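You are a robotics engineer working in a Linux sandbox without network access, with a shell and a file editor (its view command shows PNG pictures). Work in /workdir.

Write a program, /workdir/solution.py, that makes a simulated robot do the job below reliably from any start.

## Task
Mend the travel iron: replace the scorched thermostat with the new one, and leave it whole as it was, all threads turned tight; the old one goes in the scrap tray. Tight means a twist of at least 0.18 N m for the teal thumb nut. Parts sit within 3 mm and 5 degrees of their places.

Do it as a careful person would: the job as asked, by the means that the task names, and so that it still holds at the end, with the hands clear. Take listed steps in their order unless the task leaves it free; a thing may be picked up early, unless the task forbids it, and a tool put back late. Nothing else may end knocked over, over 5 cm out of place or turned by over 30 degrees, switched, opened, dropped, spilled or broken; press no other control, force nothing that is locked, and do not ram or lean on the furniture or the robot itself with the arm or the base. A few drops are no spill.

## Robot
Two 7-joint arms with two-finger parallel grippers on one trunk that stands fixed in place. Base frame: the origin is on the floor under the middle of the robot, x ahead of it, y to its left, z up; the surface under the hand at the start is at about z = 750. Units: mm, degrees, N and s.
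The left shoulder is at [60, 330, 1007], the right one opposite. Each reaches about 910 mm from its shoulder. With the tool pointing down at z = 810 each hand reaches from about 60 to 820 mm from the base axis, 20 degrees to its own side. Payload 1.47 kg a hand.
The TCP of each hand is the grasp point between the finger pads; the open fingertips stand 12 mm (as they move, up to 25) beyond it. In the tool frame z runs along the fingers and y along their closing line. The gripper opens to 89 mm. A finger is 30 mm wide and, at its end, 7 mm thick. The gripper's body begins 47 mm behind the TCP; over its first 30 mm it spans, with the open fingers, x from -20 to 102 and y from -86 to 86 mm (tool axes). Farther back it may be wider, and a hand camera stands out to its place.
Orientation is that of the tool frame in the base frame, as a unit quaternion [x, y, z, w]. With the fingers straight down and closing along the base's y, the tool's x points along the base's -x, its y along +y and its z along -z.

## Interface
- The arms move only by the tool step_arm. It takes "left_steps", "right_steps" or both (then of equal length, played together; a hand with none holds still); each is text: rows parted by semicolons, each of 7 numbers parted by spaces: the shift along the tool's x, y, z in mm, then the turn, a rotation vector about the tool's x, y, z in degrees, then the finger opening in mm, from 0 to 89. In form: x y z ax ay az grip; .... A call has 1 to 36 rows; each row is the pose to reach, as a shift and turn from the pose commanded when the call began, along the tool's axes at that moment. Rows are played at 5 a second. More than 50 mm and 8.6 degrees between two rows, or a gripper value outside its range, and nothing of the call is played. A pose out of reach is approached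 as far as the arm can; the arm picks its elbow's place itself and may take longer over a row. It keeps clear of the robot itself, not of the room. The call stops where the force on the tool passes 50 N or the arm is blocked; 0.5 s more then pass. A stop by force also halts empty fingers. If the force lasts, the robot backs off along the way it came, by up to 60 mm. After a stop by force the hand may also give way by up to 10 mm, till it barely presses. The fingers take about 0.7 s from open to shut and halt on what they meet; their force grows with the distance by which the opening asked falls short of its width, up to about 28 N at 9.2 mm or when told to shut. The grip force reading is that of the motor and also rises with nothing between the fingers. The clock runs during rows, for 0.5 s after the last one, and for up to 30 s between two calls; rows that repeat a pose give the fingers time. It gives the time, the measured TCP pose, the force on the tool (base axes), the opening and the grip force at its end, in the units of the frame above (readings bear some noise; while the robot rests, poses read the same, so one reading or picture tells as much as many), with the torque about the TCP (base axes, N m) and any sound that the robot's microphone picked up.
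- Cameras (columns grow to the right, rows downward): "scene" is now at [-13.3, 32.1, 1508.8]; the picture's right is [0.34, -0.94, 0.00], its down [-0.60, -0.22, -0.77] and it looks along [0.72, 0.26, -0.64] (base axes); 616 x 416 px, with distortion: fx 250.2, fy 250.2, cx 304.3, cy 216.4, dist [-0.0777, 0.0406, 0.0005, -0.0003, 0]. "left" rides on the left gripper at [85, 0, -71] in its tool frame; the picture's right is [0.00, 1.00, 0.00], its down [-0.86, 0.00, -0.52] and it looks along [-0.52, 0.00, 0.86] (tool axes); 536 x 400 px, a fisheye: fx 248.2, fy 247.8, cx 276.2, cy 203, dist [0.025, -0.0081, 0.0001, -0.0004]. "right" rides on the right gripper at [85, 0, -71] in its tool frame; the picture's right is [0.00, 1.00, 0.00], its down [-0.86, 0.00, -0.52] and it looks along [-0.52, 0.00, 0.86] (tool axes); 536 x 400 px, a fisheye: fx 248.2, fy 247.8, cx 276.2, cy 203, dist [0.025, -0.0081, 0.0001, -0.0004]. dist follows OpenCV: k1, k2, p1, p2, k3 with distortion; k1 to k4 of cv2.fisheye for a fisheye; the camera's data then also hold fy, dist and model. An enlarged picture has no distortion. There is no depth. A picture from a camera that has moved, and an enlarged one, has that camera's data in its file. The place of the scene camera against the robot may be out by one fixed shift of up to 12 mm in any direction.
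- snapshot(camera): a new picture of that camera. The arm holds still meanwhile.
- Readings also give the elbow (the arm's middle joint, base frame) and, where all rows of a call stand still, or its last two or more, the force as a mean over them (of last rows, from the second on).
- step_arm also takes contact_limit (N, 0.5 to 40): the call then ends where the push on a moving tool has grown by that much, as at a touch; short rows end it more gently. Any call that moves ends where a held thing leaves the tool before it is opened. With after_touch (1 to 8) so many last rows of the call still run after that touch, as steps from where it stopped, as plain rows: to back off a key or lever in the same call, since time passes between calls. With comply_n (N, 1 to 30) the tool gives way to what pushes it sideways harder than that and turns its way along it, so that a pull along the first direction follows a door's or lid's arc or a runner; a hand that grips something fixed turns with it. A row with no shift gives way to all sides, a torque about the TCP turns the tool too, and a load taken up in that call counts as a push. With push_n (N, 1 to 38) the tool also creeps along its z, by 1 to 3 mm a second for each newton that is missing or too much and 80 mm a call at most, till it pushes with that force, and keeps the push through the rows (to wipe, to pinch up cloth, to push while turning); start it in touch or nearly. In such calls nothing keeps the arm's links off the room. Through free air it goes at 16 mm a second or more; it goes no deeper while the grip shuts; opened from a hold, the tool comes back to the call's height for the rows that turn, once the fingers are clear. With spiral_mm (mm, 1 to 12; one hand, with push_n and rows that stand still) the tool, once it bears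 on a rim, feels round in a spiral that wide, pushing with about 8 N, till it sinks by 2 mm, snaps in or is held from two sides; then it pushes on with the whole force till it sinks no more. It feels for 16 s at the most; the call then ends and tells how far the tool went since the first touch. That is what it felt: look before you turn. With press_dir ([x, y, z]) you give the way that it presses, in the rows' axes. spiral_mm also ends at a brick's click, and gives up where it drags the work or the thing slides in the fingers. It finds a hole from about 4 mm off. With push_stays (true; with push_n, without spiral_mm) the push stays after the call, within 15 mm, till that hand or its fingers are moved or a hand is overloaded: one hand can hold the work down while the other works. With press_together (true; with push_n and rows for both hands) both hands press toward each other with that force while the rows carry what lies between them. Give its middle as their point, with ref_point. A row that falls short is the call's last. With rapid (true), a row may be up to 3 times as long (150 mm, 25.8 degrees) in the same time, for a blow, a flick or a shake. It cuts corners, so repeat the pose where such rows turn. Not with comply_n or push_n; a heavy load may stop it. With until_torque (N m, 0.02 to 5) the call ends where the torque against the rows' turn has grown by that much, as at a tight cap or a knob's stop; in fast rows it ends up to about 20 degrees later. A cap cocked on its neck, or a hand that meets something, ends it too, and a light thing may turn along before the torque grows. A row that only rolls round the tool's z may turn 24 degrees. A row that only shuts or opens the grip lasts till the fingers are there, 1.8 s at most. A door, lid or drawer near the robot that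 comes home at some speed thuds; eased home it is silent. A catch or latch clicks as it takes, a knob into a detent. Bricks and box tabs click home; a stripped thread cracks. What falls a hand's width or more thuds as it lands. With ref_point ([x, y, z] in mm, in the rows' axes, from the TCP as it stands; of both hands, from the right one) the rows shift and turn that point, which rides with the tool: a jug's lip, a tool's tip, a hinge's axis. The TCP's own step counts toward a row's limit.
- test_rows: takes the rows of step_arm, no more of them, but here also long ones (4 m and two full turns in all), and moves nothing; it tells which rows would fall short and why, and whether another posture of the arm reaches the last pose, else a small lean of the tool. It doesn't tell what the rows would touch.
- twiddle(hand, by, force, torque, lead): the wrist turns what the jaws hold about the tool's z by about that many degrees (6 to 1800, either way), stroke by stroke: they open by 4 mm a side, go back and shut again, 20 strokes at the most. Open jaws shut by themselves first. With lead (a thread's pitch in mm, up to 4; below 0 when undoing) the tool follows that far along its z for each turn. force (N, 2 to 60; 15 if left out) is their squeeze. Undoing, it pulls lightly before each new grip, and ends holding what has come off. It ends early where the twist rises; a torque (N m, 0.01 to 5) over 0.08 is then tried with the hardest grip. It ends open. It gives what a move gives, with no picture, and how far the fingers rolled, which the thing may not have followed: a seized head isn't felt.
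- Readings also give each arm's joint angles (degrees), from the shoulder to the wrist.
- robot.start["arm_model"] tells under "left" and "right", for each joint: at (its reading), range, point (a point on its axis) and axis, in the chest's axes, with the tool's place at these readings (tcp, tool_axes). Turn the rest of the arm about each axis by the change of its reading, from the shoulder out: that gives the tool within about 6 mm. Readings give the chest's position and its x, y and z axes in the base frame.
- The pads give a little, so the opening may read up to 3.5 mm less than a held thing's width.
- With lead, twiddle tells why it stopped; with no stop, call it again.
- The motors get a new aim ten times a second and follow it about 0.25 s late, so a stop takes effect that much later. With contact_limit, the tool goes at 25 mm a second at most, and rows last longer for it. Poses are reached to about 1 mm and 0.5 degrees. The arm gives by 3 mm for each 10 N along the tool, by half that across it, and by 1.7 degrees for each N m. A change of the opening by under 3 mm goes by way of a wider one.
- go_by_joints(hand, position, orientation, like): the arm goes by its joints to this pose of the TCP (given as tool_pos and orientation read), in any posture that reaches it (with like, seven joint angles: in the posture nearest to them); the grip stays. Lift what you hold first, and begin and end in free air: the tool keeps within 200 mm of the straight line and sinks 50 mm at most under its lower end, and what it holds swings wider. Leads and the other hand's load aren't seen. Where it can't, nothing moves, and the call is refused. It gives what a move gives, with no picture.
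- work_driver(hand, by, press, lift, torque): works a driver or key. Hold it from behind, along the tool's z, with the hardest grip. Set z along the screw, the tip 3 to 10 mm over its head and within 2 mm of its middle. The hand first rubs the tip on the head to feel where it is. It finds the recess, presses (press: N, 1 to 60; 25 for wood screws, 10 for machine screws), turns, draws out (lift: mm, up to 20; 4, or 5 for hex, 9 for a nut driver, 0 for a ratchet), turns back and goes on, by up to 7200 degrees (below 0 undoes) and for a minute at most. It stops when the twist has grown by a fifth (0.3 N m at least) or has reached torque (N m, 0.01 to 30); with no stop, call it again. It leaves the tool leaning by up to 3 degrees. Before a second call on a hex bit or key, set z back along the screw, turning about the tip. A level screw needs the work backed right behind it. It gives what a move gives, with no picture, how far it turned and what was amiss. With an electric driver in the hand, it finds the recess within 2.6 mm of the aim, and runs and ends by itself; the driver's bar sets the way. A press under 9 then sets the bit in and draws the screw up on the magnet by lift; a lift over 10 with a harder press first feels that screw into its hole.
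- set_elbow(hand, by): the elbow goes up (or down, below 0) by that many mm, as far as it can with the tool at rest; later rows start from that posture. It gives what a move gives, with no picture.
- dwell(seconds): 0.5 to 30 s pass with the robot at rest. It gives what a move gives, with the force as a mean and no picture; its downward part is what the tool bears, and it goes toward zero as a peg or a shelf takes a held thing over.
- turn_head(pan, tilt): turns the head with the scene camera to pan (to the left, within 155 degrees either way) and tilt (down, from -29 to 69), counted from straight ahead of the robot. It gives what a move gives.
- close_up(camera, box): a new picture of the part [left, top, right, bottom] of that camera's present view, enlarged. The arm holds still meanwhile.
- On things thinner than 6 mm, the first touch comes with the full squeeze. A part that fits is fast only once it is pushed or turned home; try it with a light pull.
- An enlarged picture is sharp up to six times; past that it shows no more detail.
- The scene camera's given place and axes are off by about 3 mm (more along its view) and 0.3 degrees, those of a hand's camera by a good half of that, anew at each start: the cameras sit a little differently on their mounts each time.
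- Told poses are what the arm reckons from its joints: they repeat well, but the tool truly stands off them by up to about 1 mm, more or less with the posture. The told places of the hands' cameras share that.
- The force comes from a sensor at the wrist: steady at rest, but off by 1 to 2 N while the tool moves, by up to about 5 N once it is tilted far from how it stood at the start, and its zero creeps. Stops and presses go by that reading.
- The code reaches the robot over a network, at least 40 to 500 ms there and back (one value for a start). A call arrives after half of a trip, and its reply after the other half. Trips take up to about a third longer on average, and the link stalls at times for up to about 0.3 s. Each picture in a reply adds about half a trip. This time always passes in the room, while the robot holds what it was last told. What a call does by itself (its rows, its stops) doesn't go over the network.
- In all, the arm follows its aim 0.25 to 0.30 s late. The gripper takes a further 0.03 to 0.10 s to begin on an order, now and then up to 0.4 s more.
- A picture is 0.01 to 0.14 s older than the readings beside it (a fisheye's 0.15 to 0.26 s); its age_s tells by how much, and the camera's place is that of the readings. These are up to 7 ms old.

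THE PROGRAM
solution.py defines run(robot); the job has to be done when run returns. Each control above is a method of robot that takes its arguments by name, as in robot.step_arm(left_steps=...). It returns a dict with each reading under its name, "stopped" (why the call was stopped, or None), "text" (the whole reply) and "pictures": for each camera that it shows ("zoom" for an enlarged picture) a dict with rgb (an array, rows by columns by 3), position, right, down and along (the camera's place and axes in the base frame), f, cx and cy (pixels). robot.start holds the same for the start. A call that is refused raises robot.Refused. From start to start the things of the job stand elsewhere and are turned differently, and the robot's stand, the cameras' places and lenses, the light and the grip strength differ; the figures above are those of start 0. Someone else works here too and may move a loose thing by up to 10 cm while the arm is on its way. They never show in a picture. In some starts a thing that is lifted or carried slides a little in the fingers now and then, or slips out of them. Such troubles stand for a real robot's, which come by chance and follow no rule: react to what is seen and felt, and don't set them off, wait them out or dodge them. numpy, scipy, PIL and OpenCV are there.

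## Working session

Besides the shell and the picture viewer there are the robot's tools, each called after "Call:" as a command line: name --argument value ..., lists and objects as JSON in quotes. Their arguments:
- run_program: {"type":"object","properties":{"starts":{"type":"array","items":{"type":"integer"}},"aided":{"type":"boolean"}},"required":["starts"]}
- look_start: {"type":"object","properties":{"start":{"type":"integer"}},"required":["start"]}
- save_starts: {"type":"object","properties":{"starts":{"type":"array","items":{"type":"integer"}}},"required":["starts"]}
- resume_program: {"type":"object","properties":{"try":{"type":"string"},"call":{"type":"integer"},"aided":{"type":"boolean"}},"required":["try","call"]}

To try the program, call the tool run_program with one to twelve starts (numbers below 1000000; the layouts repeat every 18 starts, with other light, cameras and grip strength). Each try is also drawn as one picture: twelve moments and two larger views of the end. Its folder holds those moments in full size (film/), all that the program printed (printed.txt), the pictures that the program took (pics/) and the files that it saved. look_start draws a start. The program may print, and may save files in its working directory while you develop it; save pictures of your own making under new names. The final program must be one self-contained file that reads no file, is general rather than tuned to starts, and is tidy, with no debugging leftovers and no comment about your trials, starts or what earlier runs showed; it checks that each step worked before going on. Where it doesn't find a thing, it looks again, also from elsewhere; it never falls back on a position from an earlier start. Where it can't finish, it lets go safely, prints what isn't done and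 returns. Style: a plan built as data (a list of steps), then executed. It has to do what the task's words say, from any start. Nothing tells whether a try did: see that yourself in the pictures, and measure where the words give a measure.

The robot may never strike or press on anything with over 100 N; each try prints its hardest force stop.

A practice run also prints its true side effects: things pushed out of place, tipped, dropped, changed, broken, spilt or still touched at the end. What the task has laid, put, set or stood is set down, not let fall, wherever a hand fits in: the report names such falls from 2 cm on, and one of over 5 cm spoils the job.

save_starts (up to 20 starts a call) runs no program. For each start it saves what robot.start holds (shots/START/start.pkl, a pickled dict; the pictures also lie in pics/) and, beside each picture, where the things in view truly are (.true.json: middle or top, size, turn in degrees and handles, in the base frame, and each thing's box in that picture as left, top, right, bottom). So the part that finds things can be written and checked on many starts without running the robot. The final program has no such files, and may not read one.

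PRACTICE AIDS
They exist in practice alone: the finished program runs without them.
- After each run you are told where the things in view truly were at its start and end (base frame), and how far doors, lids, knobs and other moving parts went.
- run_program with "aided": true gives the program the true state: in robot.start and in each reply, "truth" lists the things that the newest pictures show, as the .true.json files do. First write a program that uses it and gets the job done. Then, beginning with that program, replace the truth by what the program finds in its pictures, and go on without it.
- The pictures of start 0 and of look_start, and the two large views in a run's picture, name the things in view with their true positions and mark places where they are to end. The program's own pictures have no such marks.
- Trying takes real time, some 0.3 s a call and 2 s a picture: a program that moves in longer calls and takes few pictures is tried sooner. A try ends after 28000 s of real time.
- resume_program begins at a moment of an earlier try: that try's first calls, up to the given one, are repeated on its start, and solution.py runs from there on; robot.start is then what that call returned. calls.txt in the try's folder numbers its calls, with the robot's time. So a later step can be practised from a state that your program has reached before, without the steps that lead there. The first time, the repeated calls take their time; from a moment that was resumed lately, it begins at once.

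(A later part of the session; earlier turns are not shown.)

```bash
cd /workdir && cat src/e_bench.py
```

```text
# ---------------------------------------------------------------- what lies where

TABLE_HEIGHT = 750.0
CELL = 5.0  # of the table's map
MAP_X, MAP_Y = np.arange(250, 1100, CELL), np.arange(-600, 900, CELL)
FITS, SURE = 0.55, 0.66  # agreement with a picture: of a thing that is expected, and of one that is sought
LYING = (4, 4, 0, 0, 0, 6)  # doubt about a thing that lies on something level
ANYHOW = (4, 4, 4, 8, 8, 8)


def cells(points):
    """The columns and rows of points on the table's map."""
    return ((np.asarray(points)[..., 1::-1] - (MAP_Y[0], MAP_X[0])) / CELL).round().astype(np.int32)


def on_map(layer, points):
    columns, rows = np.moveaxis(cells(points), -1, 0)
    return layer[rows.clip(0, len(MAP_X) - 1), columns.clip(0, len(MAP_Y) - 1)]


def stamp(layer, points, value):
    cv2.fillConvexPoly(layer, cv2.convexHull(cells(points)), value)


class Bench:
    """The poses of the things, and the ways of the arms between them."""

    def __init__(self, robot):
        self.arms = [Arm(robot, "left"), Arm(robot, "right")]
        self.poses = {}  # of the things that are not in a hand
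        self.stack = [SOLE, OLD, SKIRT, WHEEL, TANK, HANDLE, NUT]  # the parts in the iron
        self.heading = 0.0  # of the iron's nose
        self.table = TABLE_HEIGHT
        self.top = np.ones((len(MAP_X), len(MAP_Y)), np.uint8)  # map of the table's top
        self.clutter = []  # (shape, pose) round whatever else stands there

    def others(self, *things):
        return [(t.walls or t.shape, pose) for t, pose in self.poses.items() if t not in things]

    def iron(self, *more):
        """The parts that are in the iron now, as one shape."""
        return joined(*[(part.shape, part.seat) for part in [*self.stack, *more]])

    def place_iron(self, pose):
        self.heading = heading(pose[:3, 0])
        self.poses.update({part: pose @ part.seat for part in self.stack})

    # ---- room

    def room(self, shape, pose, *ignored):
        return min([60.0] + [gap(shape, pose, *obstacle) for obstacle in self.others(*ignored) + self.clutter])

    def altitude(self, shape, pose):
        return apply(pose, shape.corners)[:, 2].min() - self.table

    def resting(self, thing, point, attitude):
        """The pose of a thing that lies on the table so, with its middle over the point."""
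        x, y, _ = point - apply(attitude, thing.shape.middle)
        return shift(x, y, -self.altitude(thing.shape, attitude)) @ attitude

    def inland_map(self):
        """For each place on the table, how far it is from the edge."""
        return cv2.distanceTransform(self.top, cv2.DIST_L2, 5) * CELL

    def free_map(self, thing):
        """For each place on the table, how far it is from any other thing and from a rim along the edge."""
        free = self.top.copy()
        for shape, pose in self.others(thing) + self.clutter:
            stamp(free, apply(pose, shape.corners), 0)
        return np.minimum(cv2.distanceTransform(free, cv2.DIST_L2, 5) * CELL, self.inland_map() - 25)

    def height_map(self, spread):
        """For each place on the table, the height of the tallest thing within the spread."""
        heights = np.full(self.top.shape, self.table, np.float32)
        solids = [apply(pose, solid) for shape, pose in self.others() + self.clutter for solid in shape.solids]
        for solid in sorted(solids, key=lambda solid: solid[:, 2].max()):
            stamp(heights, solid, solid[:, 2].max())
        return cv2.dilate(heights, np.ones([2 * round(spread / CELL) + 1] * 2))

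    # ---- ways

    def way(self, arm, target, berth):
        """Poses from over the arm's place to over the target: low, and rather round things than over them."""
        heights, inland = self.height_map(berth), self.inland_map()
        body = hand_shape(round(arm.width), flat=max(lean_of(arm.aim), lean_of(target)) > FLAT).cover
        if arm.load:
            body = np.r_[body, apply(arm.hold, arm.load.shape.cover)]
        line = np.array([arm.aim, *arm.between(arm.aim, target, 12 if arm.load else 25)])
        bodies = body @ line[:, :3, :3].transpose(0, 2, 1)
        start, end = line[[0, -1], :3, 3]
        aside, low = apply(turn(z=heading(end - start)), (0, 1, 0)), min(start[2], end[2])
        options = []
        for share, bulge in [(0.5, 0), *itertools.product((0.1, 0.5, 0.9), (50, -50, 100, -100, 160, -160))]:
            corners = np.array([start, start + share * (end - start) + bulge * aside, end])
            lengths = np.r_[0, norm(np.diff(corners[:, :2], axis=0)).cumsum()]
            if lengths[2] > 2 * norm((end - start)[:2]) + 1:
                continue
            points = np.transpose([np.interp(np.linspace(0, lengths[2], len(line)), lengths, c) for c in corners.T])
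            floor = maximum_filter1d((on_map(heights, points[:, None] + bodies) - bodies[..., 2]).max(1), 3)
            floor = np.minimum(np.maximum.accumulate(floor), np.maximum.accumulate(floor[::-1])[::-1])
            brink = np.maximum(110 - on_map(inland, points), 0).mean() if arm.load else 0
            for clearance in (20, 14, 8):
                poses = line.copy()
                poses[:, :3, 3] = np.c_[points[:, :2], np.maximum(floor + clearance, low)]
                overreach = max(-min(map(arm.spare_reach, poses)), 0)
                cost = lengths[2] * (1 + (poses[:, 2, 3].mean() - low) / 40 + brink / 20)
                options.append((cost - 40 * clearance + 500 * overreach, poses))
        return list(min(options, key=lambda option: option[0])[1])

    def travel(self, arm, target):
        """Go to the target, giving things as wide a berth as the arm's reach allows."""
        way = max((self.way(arm, target, berth) for berth in (20, 10, 0)),
                  key=lambda way: min(-2, *map(arm.spare_reach, way)))
        if norm(six_of(inv(way[0]) @ way[-1])) < 5:
            way = [arm.aim]
        for leg in (way[:1], way[1:], [target]):
            if any(norm(six_of(inv(arm.aim) @ pose)) > 0.1 for pose in leg):
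                arm.go(*leg, stride=25 if arm.load else 40)

    def stand_aside(self, arm):
        if norm(arm.aim[:3, 3] - arm.aside[:3, 3]) > 10:
            swung = turn(z=arm.bearing(arm.aside) - arm.bearing(arm.aim)) @ arm.aim
            self.travel(arm, shift(*(arm.aside - swung)[:3, 3]) @ swung)
            arm.raise_elbow()

    def withdraw(self):
        for arm in self.arms:
            self.stand_aside(arm)


# ---------------------------------------------------------------- looking

class Lookout(Bench):
    """Finds and measures the things on the bench."""

    def __init__(self, robot):
        super().__init__(robot)
        self.robot = robot
        self.head, self.head_pose = Camera(robot, "scene"), None

    # ---- pictures

    def scene_view(self, points):
        return self.head.view(self.head_pose, points, 1)

    def overview(self):
        return self.scene_view(block([330, 1000], [-430, 680], [self.table]))

    def vantages(self, arm, point, distance, yaws):
        """Tool poses from which the arm's camera sees the point past the fingers."""
        gaze = MOUNT[:3, 3] + distance * apply(turn(y=-15), UP)
        outward = heading(point - arm.shoulder)
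        for lean, yaw in itertools.product((0, 15, 30), yaws):
            attitude = turn(z=outward) @ turn(y=-lean) @ turn(z=yaw - outward) @ DOWNWARD
            tool = shift(*point - apply(attitude, gaze)) @ attitude
            if arm.spare_reach(tool) > 3 and abs(arm.roll_at(tool)) < 150 and self.room(hand_shape(89), tool) > 15:
                yield tool

    def call_in(self, arm):
        """Give this arm the table to itself, in a good posture and with its camera calibrated."""
        for other in self.arms:
            if other is not arm or arm.turned_over:
                self.stand_aside(other)
        if not arm.calibrated:
            self.calibrate(arm)

    # ---- the table and the iron

    def chart(self, view):
        """Map the table's top, and put a shape round everything large that is not known."""
        grid = block(MAP_X, MAP_Y, [self.table]).reshape(len(MAP_X), len(MAP_Y), 3)
        pixels = view.pixels(inv(view.camera), grid)
        wood = sample(view.coloured(WOOD).astype(np.uint8), pixels) * view.inside(pixels)
        _, labels, stats, _ = cv2.connectedComponentsWithStats(cv2.morphologyEx(wood, cv2.MORPH_OPEN, np.ones((5, 5))))
        if len(stats) < 2:
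            raise Mishap("the table is not in view")
        top = (labels == 1 + stats[1:, cv2.CC_STAT_AREA].argmax()).astype(np.uint8)
        cv2.fillConvexPoly(top, cv2.convexHull(cv2.findNonZero(top)), 1)
        self.top = np.pad(top[1:-1, 1:-1], 1)
        unknown = self.top * (1 - wood)
        for known in self.others():
            unknown[sample(view.silhouette(*known), pixels) > 0] = 0
        unknown = cv2.morphologyEx(unknown, cv2.MORPH_OPEN, np.ones((30, 30)))
        self.clutter = []
        for patch in cv2.findContours(unknown, cv2.RETR_EXTERNAL, cv2.CHAIN_APPROX_SIMPLE)[0]:
            outline = cv2.boxPoints(cv2.minAreaRect(patch))[:, ::-1] * CELL + (MAP_X[0], MAP_Y[0])
            self.clutter.append((Shape([level(outline, 0, 280)], spacing=20.0), shift(z=self.table)))

    def find_iron(self):
        self.poses.clear()
        whole = Thing("iron", self.iron(PLATE), PLATE.colour)
        for pan, tilt in [(5, 50), (20, 42), (-10, 42)]:
            self.robot.turn_head(pan=pan, tilt=tilt)
            picture = self.robot.snapshot(camera="scene")["pictures"]["scene"]
            self.head_pose = shift(*picture["position"])
            self.head_pose[:3, :3] = np.c_[picture["right"], picture["down"], picture["along"]]
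            overview = self.overview()
            self.chart(overview)
            self.clutter = []
            pose = self.spot(whole, overview, (8, 8, 8, 0, 0, 6))
            if pose is not None:
                sink = shift(z=self.table - pose[2, 3])
                self.head_pose = overview.camera = sink @ self.head_pose
                self.poses[PLATE] = sink @ pose
                self.place_iron(sink @ pose)
                self.chart(overview)
                return
        raise Trouble("the iron is not to be found")

    def calibrate(self, arm):
        """Find how a hand's camera sits; the first hand measures the stand, and the other is matched to that."""
        free = self.free_map(None)
        spots = block(MAP_X[::6], MAP_Y[::6], [self.table])
        spots = spots[on_map(free, spots) > min(0.5 * free.max(), 110)]
        backdrop = spots[norm(spots - (arm.shoulder + (500, 0, 0))).argmin()]
        self.travel(arm, next(self.vantages(arm, backdrop, 260, [90 * arm.side]), arm.aside))
        fingers, views = arm.finger_sights(), list(self.iron_views(arm))
        first = not any(other.calibrated for other in self.arms)
        if first and not views:
            raise Mishap("the iron is not where it seemed to be")
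        arm.mount, stand, sole = self.reconcile(fingers, views)
        arm.calibrated = True
        error = shift(*(stand - self.poses[PLATE])[:3, 3])
        if first:
            self.head_pose, self.poses[PLATE], self.table = error @ self.head_pose, stand, stand[2, 3]
            self.place_iron(sole)
        else:
            arm.bias, arm.aim = inv(error), inv(error) @ arm.aim

    def iron_views(self, arm):
        """Pictures of the iron from several sides: (view, tool pose, the stand's pose by that view alone)."""
        whole, plate = Thing("iron", self.iron(PLATE), ANY_COLOUR), self.poses[PLATE]
        for side in (180, 90, 0):
            yaws = self.heading + side + np.array([0, -30, 30])
            tool = next(self.vantages(arm, apply(plate, (0, 0, 50)), 205, yaws), None)
            if tool is None:
                continue
            self.travel(arm, tool)
            view = arm.look(apply(plate, whole.shape.skin))
            guesses = search([view], whole.shape, [plate @ turn(z=yaw) for yaw in (-2, 0, 2)], 25)
            found, agreement = best_fit([view], whole, guesses, (4, 4, 4, 0, 0, 2))
            if agreement > FITS:
                plate = found
                yield view, arm.pose, found

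    def reconcile(self, fingers, views):
        """The poses of the camera in its tool, of the stand and of the iron that suit all these pictures."""
        plate, iron = views[-1][2] if views else self.poses[PLATE], self.iron()

        def solved(x):
            return shift(*x[:3]) @ MOUNT @ turn(*x[3:6]), plate @ nudge(x[6:12]), plate @ nudge(x[6:12] + x[12:18])

        def sights(x):
            camera, stand, sole = solved(x)
            seen = [(view, FINGER, inv(camera) @ finger) for view, finger in fingers]
            for (view, tool, found), error in zip(views, x[18:].reshape(-1, 3)):
                back = inv(shift(*error) @ tool @ camera)
                seen += [(view.behind([(iron, found)]), PLATE.shape, back @ stand), (view, iron, back @ sole)]
            return seen

        sigma = [1.5, 1, 2.5, 0.3, 0.3, 0.3, 4, 4, 2, 0, 0, 1, 1, 1, 0, 0, 0, 0.5] + [0.35] * 3 * len(views)
        guess = np.concatenate([np.zeros(18)] + [(plate - found)[:3, 3] for *_, found in views])
        x, fitting = align(sights, sigma, 3, guess)
        if fitting < FITS:
            raise Mishap("a hand's camera does not see what it should")
        return solved(x)

    def go_over_iron(self):
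        """Bring an open hand over the iron; gives its arm."""
        post = self.poses[SOLE] @ shift(*STUD) @ shift(z=51) @ DOWNWARD
        arm = max(self.arms, key=lambda arm: min(arm.spare_reach(post), 0))
        self.call_in(arm)
        self.travel(arm, post)
        arm.grip(89)
        return arm

    def measure_iron(self):
        """Refresh the iron's pose, for it can shift a little in its stand; gives the arm that looked."""
        arm, iron, pose = self.go_over_iron(), Thing("iron", self.iron(), ANY_COLOUR), self.poses[SOLE]
        view = arm.look(apply(pose, iron.shape.skin)).behind(self.others(*self.stack))
        pose, agreement = track(view, iron, pose, [pose @ turn(z=yaw) for yaw in (-1.5, 0, 1.5)], 6, LYING)
        if agreement < FITS:
            raise Mishap("the iron does not look as it should")
        self.place_iron(pose)
        return arm

    # ---- things that are about where they were

    def refresh(self, thing, view, enough=FITS):
        """Update a thing's pose; tells whether the view shows it about where it was."""
        pose = self.poses[thing]
        yaws = range(-8, 9, 2) if len(thing.yaws(pose, 2)) > 1 else [0]
        variants = [about(apply(pose, thing.shape.middle), turn(z=yaw)) @ pose for yaw in yaws]
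        pose, agreement = track(view.behind(self.others(thing)), thing, pose, variants, 10, (*LYING[:5], max(yaws)))
        if agreement > enough:
            self.poses[thing] = pose
        return agreement > enough

    def sees(self, arm, thing, enough=FITS):
        """Refresh a thing's pose from where the hand is; tells whether it is there."""
        view = arm.look(apply(self.poses[thing], thing.shape.skin), 8)
        return self.refresh(thing, view.behind([(arm.load.shape, arm.pose @ arm.hold)] if arm.load else []), enough)

    def measure(self, arm, thing):
        if not self.sees(arm, thing):
            raise Mishap(f"the {thing.name} is not where it should be")

    def take_stock(self, *forgotten):
        """Check with the head's camera what lies on the table, and find what is missing."""
        self.withdraw()
        for thing in forgotten:
            self.poses.pop(thing, None)
        loose = [thing for thing in LOOSE if thing not in (*self.stack, *forgotten)]
        for thing, pose in list(self.poses.items()):
            if thing in loose and not self.refresh(thing, self.scene_view(apply(pose, thing.shape.skin))):
                del self.poses[thing]
        for thing in loose:
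            if thing not in self.poses:
                self.find(thing)

    # ---- things that may be anywhere

    def patches(self, thing, view, overlap):
        """The points on the table where the view shows something like the thing."""
        height = self.table + np.ptp(thing.shape.corners[:, 2]) / 2
        return [point for point in blobs(view.behind(self.others()), thing, height, overlap) if on_map(self.top, point)
                and all(shape.depth(apply(inv(pose), [point]))[0] < 0 for shape, pose in self.clutter)]

    def lying(self, thing, point, rest):
        """The poses of a thing that lies so at this point, turned every way."""
        return [self.resting(thing, point, turn(z=self.heading + yaw) @ rest.attitude)
                for yaw in thing.yaws(rest.attitude, 8)]

    def spot(self, thing, overview, sigma=LYING):
        """The pose of a thing that the head's camera sees upright on the table, or None."""
        reach = 0.7 * thing.shape.radius + 14
        for point in self.patches(thing, overview, 0)[:4]:
            view = self.scene_view(point + block([-1, 1], [-1, 1], [0]) * (thing.shape.radius + reach / 2))
            views = [view.behind(self.others())]
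            guesses = search(views, thing.shape, self.lying(thing, point, thing.rests[0]), reach)
            pose, agreement = best_fit(views, thing, guesses[:3], sigma)
            if agreement > SURE:
                return pose
        return None

    def find(self, thing):
        self.withdraw()
        pose = self.spot(thing, self.overview())
        self.poses[thing] = self.hunt(thing) if pose is None else pose

    def hunt(self, thing):
        """The pose of a thing that may lie anywhere and anyhow."""
        visited = []
        for point in self.leads(thing):
            if all(norm((point - other)[:2]) > 20 for other in visited):
                visited.append(point)
                pose, agreement = self.examine(thing, point)
                if agreement > SURE:
                    return thing.rest_at(pose)[1]
        raise Trouble(f"the {thing.name} is not to be found")

    def leads(self, thing):
        """Points worth a close look: what the head sees, the iron, what the hands see round it, the stand."""
        self.withdraw()
        overview, plate = self.overview(), self.poses[PLATE]
        yield from self.patches(thing, overview, 0)[:3]
        yield apply(plate @ thing.seat, thing.shape.middle)
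        yield from self.patches(thing, overview, 0.3)[:4]
        for place in sorted(block([0, 220, -220, 440, -440], [-70, 150], [0]), key=norm):
            for view in self.views_of(apply(plate, place), 150, 1):
                yield from self.patches(thing, view, 0.3)[:2]
        yield from apply(plate, sorted(block(range(-100, 101, 50), [-50, 0, 50], [20]), key=norm))

    def views_of(self, point, radius, count):
        """Pictures of what lies round a point, from as many sides, by the hand that reaches best."""
        distance = 150 + radius + 0.5 * (min(on_map(self.height_map(80), point) - self.table, 130))
        posts = {}
        for arm in sorted(self.arms, key=lambda arm: norm(arm.shoulder - point) + 150 * (not arm.calibrated)):
            sides = [arm.side * (side + np.array([0, 25, -25])) for side in (70, 160, 250)]
            tools = [next(self.vantages(arm, point, distance, yaws), None) for yaws in sides]
            posts[arm] = [tool for tool in tools if tool is not None][:count]
        arm, views = max(posts, key=lambda arm: len(posts[arm])), []
        for tool in posts[arm]:
            self.call_in(arm)
            self.travel(arm, tool)
            arm.grip(89)
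            views.append(arm.look(point + block([-radius, radius], [-radius, radius], [0])))
        return views

    def examine(self, thing, point):
        """The likeliest pose of a thing near a point, and its agreement with pictures from several sides."""
        shape, reach = thing.shape, 0.5 * thing.shape.radius + 22
        views = [view.behind(self.others()).between_blockers()
                 for view in self.views_of(point, shape.radius + reach / 2, 3)]
        if not views:
            return None, 0.0
        flat = [self.lying(thing, point, rest) for rest in thing.rests]
        guesses = [guess for poses in flat for guess in search(views, shape, poses, reach)[:2]]
        seat = self.poses[SOLE] @ thing.seat
        if norm((apply(seat, shape.middle) - point)[:2]) < reach:
            guesses.append(seat)
        plainly = best_fit(views, thing, guesses, LYING)
        if plainly[1] > 0.85 or len(views) == 1:
            return plainly
        tumbles = Rotation.random(1200 if thing.period else 200, 0).as_rotvec(degrees=True)
        poses = sum(flat, [self.resting(thing, point, turn(*tumble)) for tumble in tumbles])
        guesses = [plainly[0]]
        for height in np.arange(12, min(on_map(self.height_map(reach), point) - self.table, 80) + 13, 28):
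            guesses += search(views, shape, [raised(pose, height) for pose in poses], reach, 15)[:8]
        anyhow = best_fit(views, thing, guesses, ANYHOW)
        return anyhow if anyhow[1] > plainly[1] + 0.05 else plainly
```

```bash
cd /workdir && cat src/f_job.py
```

```text
# ---------------------------------------------------------------- choosing hand, grip and place

SLACK = 14  # by how much the fingers open wider than a part
HOVER = 48  # how far over the table things are carried, at least


class Planner(Lookout):
    """Chooses where a part goes next, and with which hand and grip."""

    def __init__(self, robot):
        super().__init__(robot)
        self.tried = collections.Counter()  # the grips taken in this step

    def seats(self, part):
        return [self.poses[SOLE] @ part.seat @ turn(z=yaw) for yaw in range(0, 360, part.period or 30)]

    def tray_places(self, part):
        return [self.poses[TRAY] @ shift(x, 0, TRAY_FLOOR) @ turn(z=yaw)
                for x in (0, -15, 15) for yaw in range(0, 360, 30)]

    def free_places(self, part, near, attitudes, count):
        """Poses on the table with room all round, nearest to a point first."""
        free = self.free_map(part)
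        spots = block(MAP_X[::2], MAP_Y[::2], [self.table])
        in_reach = np.any([norm(spots - arm.shoulder) < 735 for arm in self.arms], axis=0)
        spots = spots[in_reach & (on_map(free, spots) > 45)]
        places, taken = [], []
        for spot in spots[np.argsort(norm(spots - near))]:
            if any(norm(spot - other) < 50 for other in taken):
                continue
            poses = [self.resting(part, spot, attitude) for attitude in attitudes]
            if all(on_map(free, apply(pose, part.shape.skin)).min() > 32 for pose in poses):
                places += poses
                taken.append(spot)
                if len(taken) == count:
                    break
        return places

    def parking_places(self, part):
        attitude = turn(z=self.heading) @ part.rests[0].attitude
        return self.free_places(part, apply(self.poses[SOLE], part.parking), [attitude], 12)

    def relay_places(self, part, attitude, near):
        """Places where a part can be laid down so, turned any way, to be taken anew."""
        return self.free_places(part, near, [turn(z=yaw) @ attitude for yaw in range(0, 360, 30)], 6)

    def over_seat(self, part, pose):
        """How far a part is over its seat in the iron; infinite if it is not on its pins."""
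        x, y, z = (inv(self.poses[SOLE] @ part.seat) @ pose)[:3, 3]
        return z if np.hypot(x, y) < 6 and z < part.lift - 10 and pose[2, 2] > 0.9 else np.inf

    def rise(self, part, pose):
        """How far a part has to go up from this pose to be clear."""
        height = self.over_seat(part, pose)
        return HOVER if height == np.inf else part.lift - height

    def leeway(self, part, tool, opening):
        """How far the hand is from the table and from all things but the part."""
        hand = hand_shape(min(round(opening), 89), flat=lean_of(tool) > FLAT)
        return min(self.altitude(hand, tool) + 2, self.room(hand, tool, part))

    def effort(self, arm, part, pose, grip):
        """How awkward it is to hold the part so at this pose; infinite if the arm can't."""
        tool, rise = pose @ grip.pose, self.rise(part, pose)
        lean, (twist, bend, roll) = lean_of(tool), arm.wrist_at(tool)
        spare = min(arm.spare_reach(tool), arm.spare_reach(raised(tool, rise)))
        if not (lean < 62 and twist < 95 and 20 < bend < 105 and -2 < spare < 400
                and max(abs(roll), abs(arm.roll_at(tool))) < 155):
            return np.inf
        room = min(self.leeway(part, at, grip.width + slack)
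                   for at, slack in [(tool, 0), (tool, SLACK), (backed(tool, HOVER), SLACK)])
        if room < 0:
            return np.inf
        usual = self.poses[SOLE] @ DOWNWARD
        return (lean / 15 + twist / 60 + (30 / bend) ** 2 + 10 / (2 + room) + 20 / (5 + spare)
                + angle(tool[:3, 0], usual[:3, 0]) / 180 + self.arms.index(arm))

    def route(self, part, rest, goals, exact):
        """The next leg of the easiest way to a goal: (arm, grip, where to, whether that is the goal)."""
        grasps = list(itertools.product(self.arms, rest.grips))
        firsts = [(self.effort(arm, part, self.poses[part], grip) + self.tried[grip] ** 2 / 3, arm, grip)
                  for arm, grip in grasps if grip.exact or part not in self.stack]

        def legs(starts, ends, must_be_exact):
            return [(cost + self.effort(arm, part, end, grip) + norm((end - ends[0])[:3, 3]) / 100, arm, grip, end)
                    for cost, arm, grip in starts if cost < np.inf and grip.exact >= must_be_exact for end in ends]

        def easiest(options):
            return min(options, key=lambda option: option[0], default=(np.inf,))

        cost, *leg = easiest(legs(firsts, goals, exact))
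        if cost < np.inf:
            return *leg, True
        lasts = [easiest(legs([(0.0, arm, grip)], goals, exact))[:3] for arm, grip in grasps]
        lasts = [last for last in lasts if last[0] < np.inf]
        options = []
        nearby = (500, 0, self.table), self.poses[part][:3, 3]
        for place in [place for near in nearby for place in self.relay_places(part, rest.attitude, near)]:
            onward = min((cost + self.effort(arm, part, place, grip) for cost, arm, grip in lasts), default=np.inf)
            if onward < np.inf:
                options += legs([(cost + onward, arm, grip) for cost, arm, grip in firsts], [place], False)
        cost, *leg = easiest(options)
        if cost == np.inf:
            raise Mishap(f"no hand can take the {part.name} to its place")
        return *leg, False


# ---------------------------------------------------------------- handling

ATTEMPTS = 8  # at one step
PITCH = 1.0  # of the nut's thread
THREAD = 6.5  # how far over its seat the nut meets the thread
TIGHT = 0.3  # N m
REAR_PIN = 20  # how far over their seats the skirt and the handle are clear of the rear pin


class Fitter(Planner):
    """Takes parts up, sets them down and fits them into the iron."""

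    def bring(self, part, places, finish):
        """Take a part to one of its places; by way of the table if it lies wrong or no one grip can do it."""
        for _ in range(ATTEMPTS):
            rest, pose = part.rest_at(self.poses[part])
            goals = places(part) if rest.onward is None else self.relay_places(part, rest.onward, pose[:3, 3])
            arm, grip, goal, direct = self.route(part, rest, goals, finish == self.insert)
            self.call_in(arm)
            self.pick(arm, part, grip)
            if direct and rest.onward is None:
                return finish(arm, goal)
            self.set_down(arm, goal)
        raise Mishap(f"the {part.name} did not get to its place")

    # ---- taking up

    def grasp(self, arm, part, grip):
        approach = min(self.rise(part, self.poses[part]), HOVER)
        self.tried[grip] += 1
        arm.grip(grip.width + SLACK)
        self.travel(arm, raised(self.poses[part] @ grip.pose, approach))
        self.measure(arm, part)
        target = self.poses[part] @ grip.pose
        arm.settle(raised(target, approach))
        if arm.feel(target, 6) and norm((arm.pose - target)[:3, 3]) > 2.5:
            raise Mishap(f"the fingers met something at the {part.name}")
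        arm.grip(0)
        if abs(arm.width - grip.width) > 3.5:
            raise Mishap(f"the fingers did not shut on the {part.name}")

    def pick(self, arm, part, grip):
        self.grasp(arm, part, grip)
        hold = inv(arm.pose) @ self.poses[part]
        clear = arm.aim[2, 3] + self.rise(part, self.poses[part])
        if part in self.stack:
            if part is NUT:
                self.unscrew(arm)
            self.stack.remove(part)
        del self.poses[part]
        arm.load, arm.hold = part, hold
        if arm.feel(raised(arm.aim, clear - arm.aim[2, 3]), 15) and arm.width > 10:
            raise Mishap(f"the {part.name} did not come up")
        self.check_hold(arm)

    def unscrew(self, arm):
        for _ in range(6):
            arm.twiddle(by=-1800, force=30, lead=-PITCH, torque=0.6)
            if arm.opening == 0:
                return
        raise Mishap("the nut did not come off")

    def check_hold(self, arm):
        """Measure how the part sits in the fingers; in their shade its colour tells nothing."""
        part = replace(arm.load, colour=ANY_COLOUR)
        view = arm.look(apply(arm.pose @ arm.hold, part.shape.skin), 7).behind(self.others())
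        if arm.width < 10:
            raise Mishap(f"the {part.name} slipped out of the fingers")
        known, yaw = arm.pose @ arm.hold, 2 * (len(part.yaws(arm.hold, 2)) > 1)
        slid = [arm.pose @ shift(z=down) @ about((0, 0, 15), turn(y=pitch)) @ arm.hold
                for down in range(-3, 13, 3) for pitch in range(-40, 41, 4)]
        pose, agreement = track(view, part, known, slid, 5, (3, 1, 1.5, 1, 4, yaw), arm.pose)
        if agreement < FITS:
            raise Mishap(f"the {part.name} is not in the fingers as it was")
        unslid, as_well = best_fit([view], part, [known], (1.5, 1, 0.2, 0.05, 0.05, yaw), arm.pose, rough=False)
        if apart(part.shape, pose, unslid) < 2.2 and as_well > agreement - 0.08:
            pose = unslid
        arm.hold = inv(arm.pose) @ pose

    # ---- setting down

    def above(self, arm, goal):
        """The tool pose that holds the part clear over its goal."""
        part, tool = arm.load, goal @ inv(arm.hold)
        if self.leeway(part, tool, arm.width) < -2.5:
            raise Mishap(f"the {part.name} has slid too far in the fingers")
        return raised(tool, self.rise(part, goal))

    def carry(self, arm, goal):
        self.travel(arm, arm.lifted(self.above(arm, goal), 10))

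    def hover(self, arm, goal):
        """Bring the held part right over its goal."""
        self.carry(arm, goal)
        self.check_hold(arm)
        arm.settle(self.above(arm, goal))

    def height(self, arm, goal):
        """How far the held part is over its goal."""
        middle = arm.load.shape.middle
        return (apply(arm.pose @ arm.hold, middle) - apply(goal, middle))[2]

    def lower(self, arm, goal, force, tolerance):
        """Lower the held part till it bears on something; tells whether that is at the goal."""
        touched = arm.feel(raised(arm.aim, -self.height(arm, goal) - 8), force)
        if arm.width < 10 or self.height(arm, goal) > tolerance:
            self.check_hold(arm)
        return touched and self.height(arm, goal) <= tolerance

    def release(self, arm, pose):
        part, arm.load = arm.load, None
        self.poses[part] = pose
        arm.grip(arm.width + SLACK)
        arm.go(backed(arm.aim, min(self.rise(part, pose), HOVER)), stride=15)

    def set_down(self, arm, goal):
        part = arm.load
        self.hover(arm, goal)
        if not (self.lower(arm, goal, 2.5, 4) or self.lower(arm, goal, 5, 7)):
            raise Mishap(f"the {part.name} did not come to rest where it should")
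        self.release(arm, goal)
        self.measure(arm, part)

    def set_in_tray(self, arm, goal):
        in_tray = inv(self.poses[TRAY]) @ goal
        self.carry(arm, goal)
        self.measure(arm, TRAY)
        self.set_down(arm, self.poses[TRAY] @ in_tray)

    # ---- fitting

    def insert(self, arm, goal):
        part = arm.load
        self.hover(arm, goal)
        if lean_of(arm.aim) > (6 if part is NUT else 15):
            raise Mishap(f"the {part.name} has turned too far in the fingers")
        self.ease_in(arm, goal, 2.8 + THREAD * (part is NUT))
        self.stack.append(part)
        if part is NUT:
            self.screw(arm, goal)
        else:
            self.release(arm, goal)
        arm = self.measure_iron()
        seat = self.poses[part]
        self.measure(arm, part)
        error = six_of(inv(seat) @ self.poses[part])
        if norm(error[:3]) > 2.5 or abs(error[5]) > 3.5:
            raise Mishap(f"the {part.name} does not sit right")

    def ease_in(self, arm, goal, tolerance):
        """Lower a part on its pins; where it catches, aim anew, and then a little to each side."""
        part, stud = arm.load, apply(self.poses[SOLE], STUD)
        lowest, tries = np.inf, 0
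        while not self.lower(arm, goal, 3.5 if lowest == np.inf else 6, tolerance):
            height = self.height(arm, goal)
            lowest, tries = (height, 0) if height < lowest - 2 else (lowest, tries + 1)
            if tries > 12:
                raise Mishap(f"the {part.name} sticks {height:.0f} mm over its seat")
            if part in (SKIRT, HANDLE) and height < REAR_PIN and tries % 3:
                nudged = about(stud, turn(z=0.6 * (tries // 3 + 1) * (-1) ** (tries % 3))) @ goal
            else:
                nudged = shift(*apply(turn(z=137.5 * tries), (0.7 * np.sqrt(tries), 0, 0))) @ goal
            arm.feel(raised(nudged @ inv(arm.hold), height + 3), 12)

    def screw(self, arm, goal):
        """Run the held nut down, and see that it is tight at two tries in a row."""
        arm.load, self.poses[NUT] = None, goal
        square = min((goal @ grip.pose for grip in NUT.rests[0].grips),
                     key=lambda tool: angle(tool[:3, 0], arm.aim[:3, 0]))
        tight = []
        for _ in range(12):
            stopped = arm.twiddle(by=360, force=30, lead=PITCH, torque=TIGHT)["stopped"]
            tight.append("torque asked for" in (stopped or ""))
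            if tight[-2:] == [True, True]:
                break
            arm.feel(raised(square, 2), 10)
        else:
            raise Mishap("the nut did not get tight")
        if len(tight) < THREAD / PITCH - 1:
            raise Mishap("the nut got stuck on its way down")

    # ---- getting free

    def let_go(self):
        """Put down whatever the hands hold, and lift them clear."""
        for arm in self.arms:
            arm.rest()
            if arm.load and arm.width > 10 and self.back_off(arm):
                self.lay_aside(arm)
            arm.load = None
            arm.grip(max(arm.opening, arm.width + SLACK * (arm.opening == 0)))
            self.back_off(arm)

    def back_off(self, arm):
        """Go straight up, off the iron's pins if over them; tells whether the way was free."""
        over_iron = norm((arm.aim - self.poses.get(SOLE, arm.aim))[:2, 3]) < 60
        up = arm.lifted(arm.aim, self.table + (175 if over_iron else 130) - arm.aim[2, 3])
        return up is arm.aim or not arm.feel(up, 15)

    def lay_aside(self, arm):
        """Lower the held part by touch: on a free spot nearby if the arm gets there, and level if it can be."""
        part = arm.load
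        rest, pose = part.rest_at(arm.aim @ arm.hold)
        grip = Grip(inv(pose) @ arm.aim, arm.width)
        for attitude, near in itertools.product((rest.attitude, pose), (pose[:3, 3], arm.shoulder + (450, 0, 0))):
            places = self.relay_places(part, attitude, near)
            efforts = [self.effort(arm, part, place, grip) for place in places]
            if min(efforts, default=np.inf) < np.inf:
                with contextlib.suppress(Mishap):
                    self.travel(arm, raised(places[np.argmin(efforts)] @ grip.pose, HOVER))
                    break
        for force in (2.5, 5):
            arm.feel(raised(arm.aim, -self.altitude(part.shape, arm.aim @ arm.hold) - 15), force)
        self.release(arm, arm.aim @ arm.hold)


# ---------------------------------------------------------------- the job

class Job(Fitter):
    """The steps of the plan."""

    def __init__(self, robot):
        super().__init__(robot)
        self.home = None  # where the iron stood at first

    def perform(self, step, *parts):
        """Do one step; after a mishap, see how things stand and try anew."""
        self.tried.clear()
        for attempt in range(ATTEMPTS):
            try:
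                if attempt:
                    self.recover(*parts)
                return step(self, *parts)
            except Mishap as mishap:
                print(f"Trying again: {mishap}.")
        raise Trouble("it went wrong too often")

    def recover(self, *parts):
        """Get the hands free, and find out where everything is; the step's parts may lie anyhow."""
        self.let_go()
        if self.home is None:
            return
        self.stack = [part for part in self.stack if part not in parts]
        self.take_stock(*parts)
        for part in parts:
            self.poses[part] = self.hunt(part)
            if self.over_seat(part, self.poses[part]) < 2.8 + THREAD * (part is NUT):
                self.stack.append(part)
        self.measure_iron()

    def survey(self):
        for arm in self.arms:
            arm.raise_elbow()
        self.find_iron()
        self.call_in(self.arms[0])
        self.home = self.poses[SOLE]

    def take_off(self, part):
        self.bring(part, self.parking_places, self.set_down)

    def scrap(self, part):
        middle = apply(inv(self.poses[TRAY]) @ self.poses[part], [part.shape.middle])
        if TRAY.shape.depth(middle)[0] < -4:
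            self.bring(part, self.tray_places, self.set_in_tray)

    def put_on(self, part):
        self.bring(part, self.seats, self.insert)

    def straighten(self):
        """Slide the iron back, if the work has shifted it in its stand."""
        arm = self.measure_iron()
        if norm((self.home - self.poses[SOLE])[:3, 3]) > 1.5:
            grip = HANDLE.rests[0].grips[0]
            self.grasp(arm, HANDLE, grip)
            arm.feel(self.home @ HANDLE.seat @ grip.pose, 12)
            arm.grip(grip.width + SLACK)
            self.measure_iron()


PLAN = [
    ("find the iron", Job.survey),
    ("find the scrap tray and the new thermostat", Job.take_stock),
    ("unscrew the thumb nut", Job.take_off, NUT),
    ("take off the handle", Job.take_off, HANDLE),
    ("take off the water tank", Job.take_off, TANK),
    ("take off the heat wheel", Job.take_off, WHEEL),
    ("take off the skirt", Job.take_off, SKIRT),
    ("put the scorched thermostat in the scrap tray", Job.scrap, OLD),
    ("measure the empty soleplate", Job.measure_iron),
    ("put in the new thermostat", Job.put_on, NEW),
    ("put on the skirt", Job.put_on, SKIRT),
    ("put on the heat wheel", Job.put_on, WHEEL),
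    ("put on the water tank", Job.put_on, TANK),
    ("put on the handle", Job.put_on, HANDLE),
    ("screw on the thumb nut", Job.put_on, NUT),
    ("leave the iron where it stood", Job.straighten),
    ("look over the table", Job.take_stock),
    ("see that the scorched thermostat is still in the tray", Job.scrap, OLD),
    ("take the hands away", Job.withdraw),
]


def run(robot):
    job = Job(robot)
    for done, (_, step, *parts) in enumerate(PLAN):
        try:
            job.perform(step, *parts)
        except (Trouble, robot.Refused) as trouble:
            with contextlib.suppress(Trouble, Mishap, robot.Refused):
                job.let_go()
                job.withdraw()
            print(f"Stopped: {trouble}. Not done: {'; '.join(text for text, *_ in PLAN[done:])}.")
            return
    print("The iron is mended.")
```

```bash
cd /workdir && cat build.py && python build.py dev 2 && tail -3 solution.py
```

```text
"""build.py [final | dev | resume RUN STEP [END]] [+extra.py]"""
import sys, glob, base64, zlib, pickle
a = [x for x in sys.argv[1:] if not x.startswith('+')]; extra = [x[1:] for x in sys.argv[1:] if x.startswith('+')]
s = ''.join(open(f).read() for f in sorted(glob.glob('/workdir/src/*.py')))
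if a[0] != 'final':
    s += open('/workdir/dev/trace.py').read()
    if a[0] == 'resume':
        b = open('%s/state%02d.pkl' % (a[1], int(a[2])), 'rb').read()
        s += '_RESUME = %r\n_STEPS = slice(%s, %s)\n' % (base64.b64encode(zlib.compress(b)), a[2], a[3] if len(a) > 3 else None)
        print('call', pickle.loads(b)['n'])
    elif len(a) > 1: s += '_STEPS = slice(0, %s)\n' % a[1]
    for f in extra: s += open(f).read()
open('/workdir/solution.py', 'w').write(s); compile(s, 'solution.py', 'exec')
    try: _run(_Spy(robot))
    except Exception: print('\n'.join(l for l in _tb.format_exc().split('\n') if '~' not in l and '^' not in l)[-700:])
_STEPS = slice(0, 2)
```

Call:
run_program --starts '[51]' --aided true

```text
start 51: the program ran to its end; ended at 54 s after 39 calls; force stops 0; side effects: none; picture: runs/022_start51/film.png
truly, at the start (base frame, mm): new thermostat middle [543.0, -115.0, 770.0], turned -48.0 degrees; teal iron skirt middle [543.0, 52.0, 780.0], turned -90.0 degrees; grey heat wheel middle [543.0, 30.0, 805.0], turned -90.0 degrees; blue water tank middle [543.0, 93.0, 814.0], turned -90.0 degrees; white iron handle middle [543.0, 33.0, 828.0], turned -90.0 degrees; teal thumb nut middle [543.0, 82.0, 867.0], turned -90.0 degrees; scrap tray top [663.0, -200.0, 754.0], turned -90.0 degrees; scrap tray middle [663.0, -200.0, 762.0], turned -90.0 degrees; iron soleplate middle [543.0, 52.0, 813.0], turned -90.0 degrees
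truly, at the end (base frame, mm): new thermostat middle [543.0, -115.0, 770.0], turned -48.0 degrees; teal iron skirt middle [543.0, 52.0, 780.0], turned -90.0 degrees; grey heat wheel middle [543.0, 30.0, 805.0], turned -90.0 degrees; blue water tank middle [543.0, 93.0, 814.0], turned -90.0 degrees; white iron handle middle [543.0, 33.0, 828.0], turned -90.0 degrees; teal thumb nut middle [543.0, 82.0, 867.0], turned -90.0 degrees; scorched thermostat middle [543.0, 30.0, 790.0], turned -90.0 degrees; scrap tray top [663.0, -200.0, 754.0], turned -90.0 degrees
The iron is mended.
```

```bash
cd /workdir && grep -E "CAL|FIT|MISHAP|ALIGN" runs/022_start51/log.txt | cut -c1-260; python build.py dev && tail -2 solution.py | cut -c1-100
```

```text
[6 7] FIT spot<find_iron<survey<go iron q 0.30 tint 0.79 n 3/1 mid [660.34 818.03 824.56] yaw 179.8 tilt 0.0 moved [15.3  10.27 11.06 -0.    0.    3.78] 
[7 7] FIT spot<find_iron<survey<go iron q 0.95 tint 0.50 n 3/1 mid [549.67  58.03 816.47] yaw 90.2 tilt 0.0 moved [-3.15  5.81  2.97 -0.   -0.    2.15] 
[23 31] FIT iron_views<calibrate<call_in<survey iron q 0.87 tint 1.00 n 3/1 mid [542.02  46.71 810.57] yaw 90.0 tilt 0.0 moved [ 0.82  1.47 -2.93 -0.    0.   -2.11] ERR [-0.98 -5.29 -2.43] yaw -90.0 tilt 0
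[27 37] FIT iron_views<calibrate<call_in<survey iron q 0.91 tint 1.00 n 3/1 mid [538.33  53.21 810.27] yaw 90.1 tilt 0.0 moved [ 0.37 -2.47 -0.29  0.   -0.   -1.98] ERR [-4.67  1.21 -2.73] yaw -90.0 tilt 0
[31 43] FIT iron_views<calibrate<call_in<survey iron q 0.86 tint 1.00 n 3/1 mid [543.96  56.86 810.73] yaw 90.0 tilt 0.0 moved [-2.39  0.41  0.46  0.   -0.   -0.06] ERR [ 0.96  4.86 -2.27] yaw -90.0 tilt 0
[31 43] ALIGN q 0.91
[31 43] CAL left bias [0. 0. 0.] [ 3.45  1.16 -2.58] [ 0.31 -0.04  0.  ] plate [543.01  51.97 749.39   0.    -0.    90.  ] sole [542.96  52.04 749.39   0.    -0.    90.  ] cpu 4.8
[37 54] FIT spot<find<take_stock<go tray q 0.88 tint 0.92 n 3/1 mid [ 663.65 -200.43  761.19] yaw 90.1 tilt 0.0 moved [ 0.47 -1.58  0.    0.   -0.    0.07] 
[39 54] FIT spot<find<take_stock<go thermostat q 0.99 tint 0.77 n 3/1 mid [ 542.48 -115.04  768.94] yaw 132.8 tilt 0.0 moved [-0.47 -0.24 -0.   -0.   -0.    2.81] ERR [-0.52 -0.04 -1.06] yaw -48.0 tilt 0
    try: _run(_Spy(robot))
    except Exception: print('\n'.join(l for l in _tb.format_exc().split('\n') if '~' not in l and '^
```

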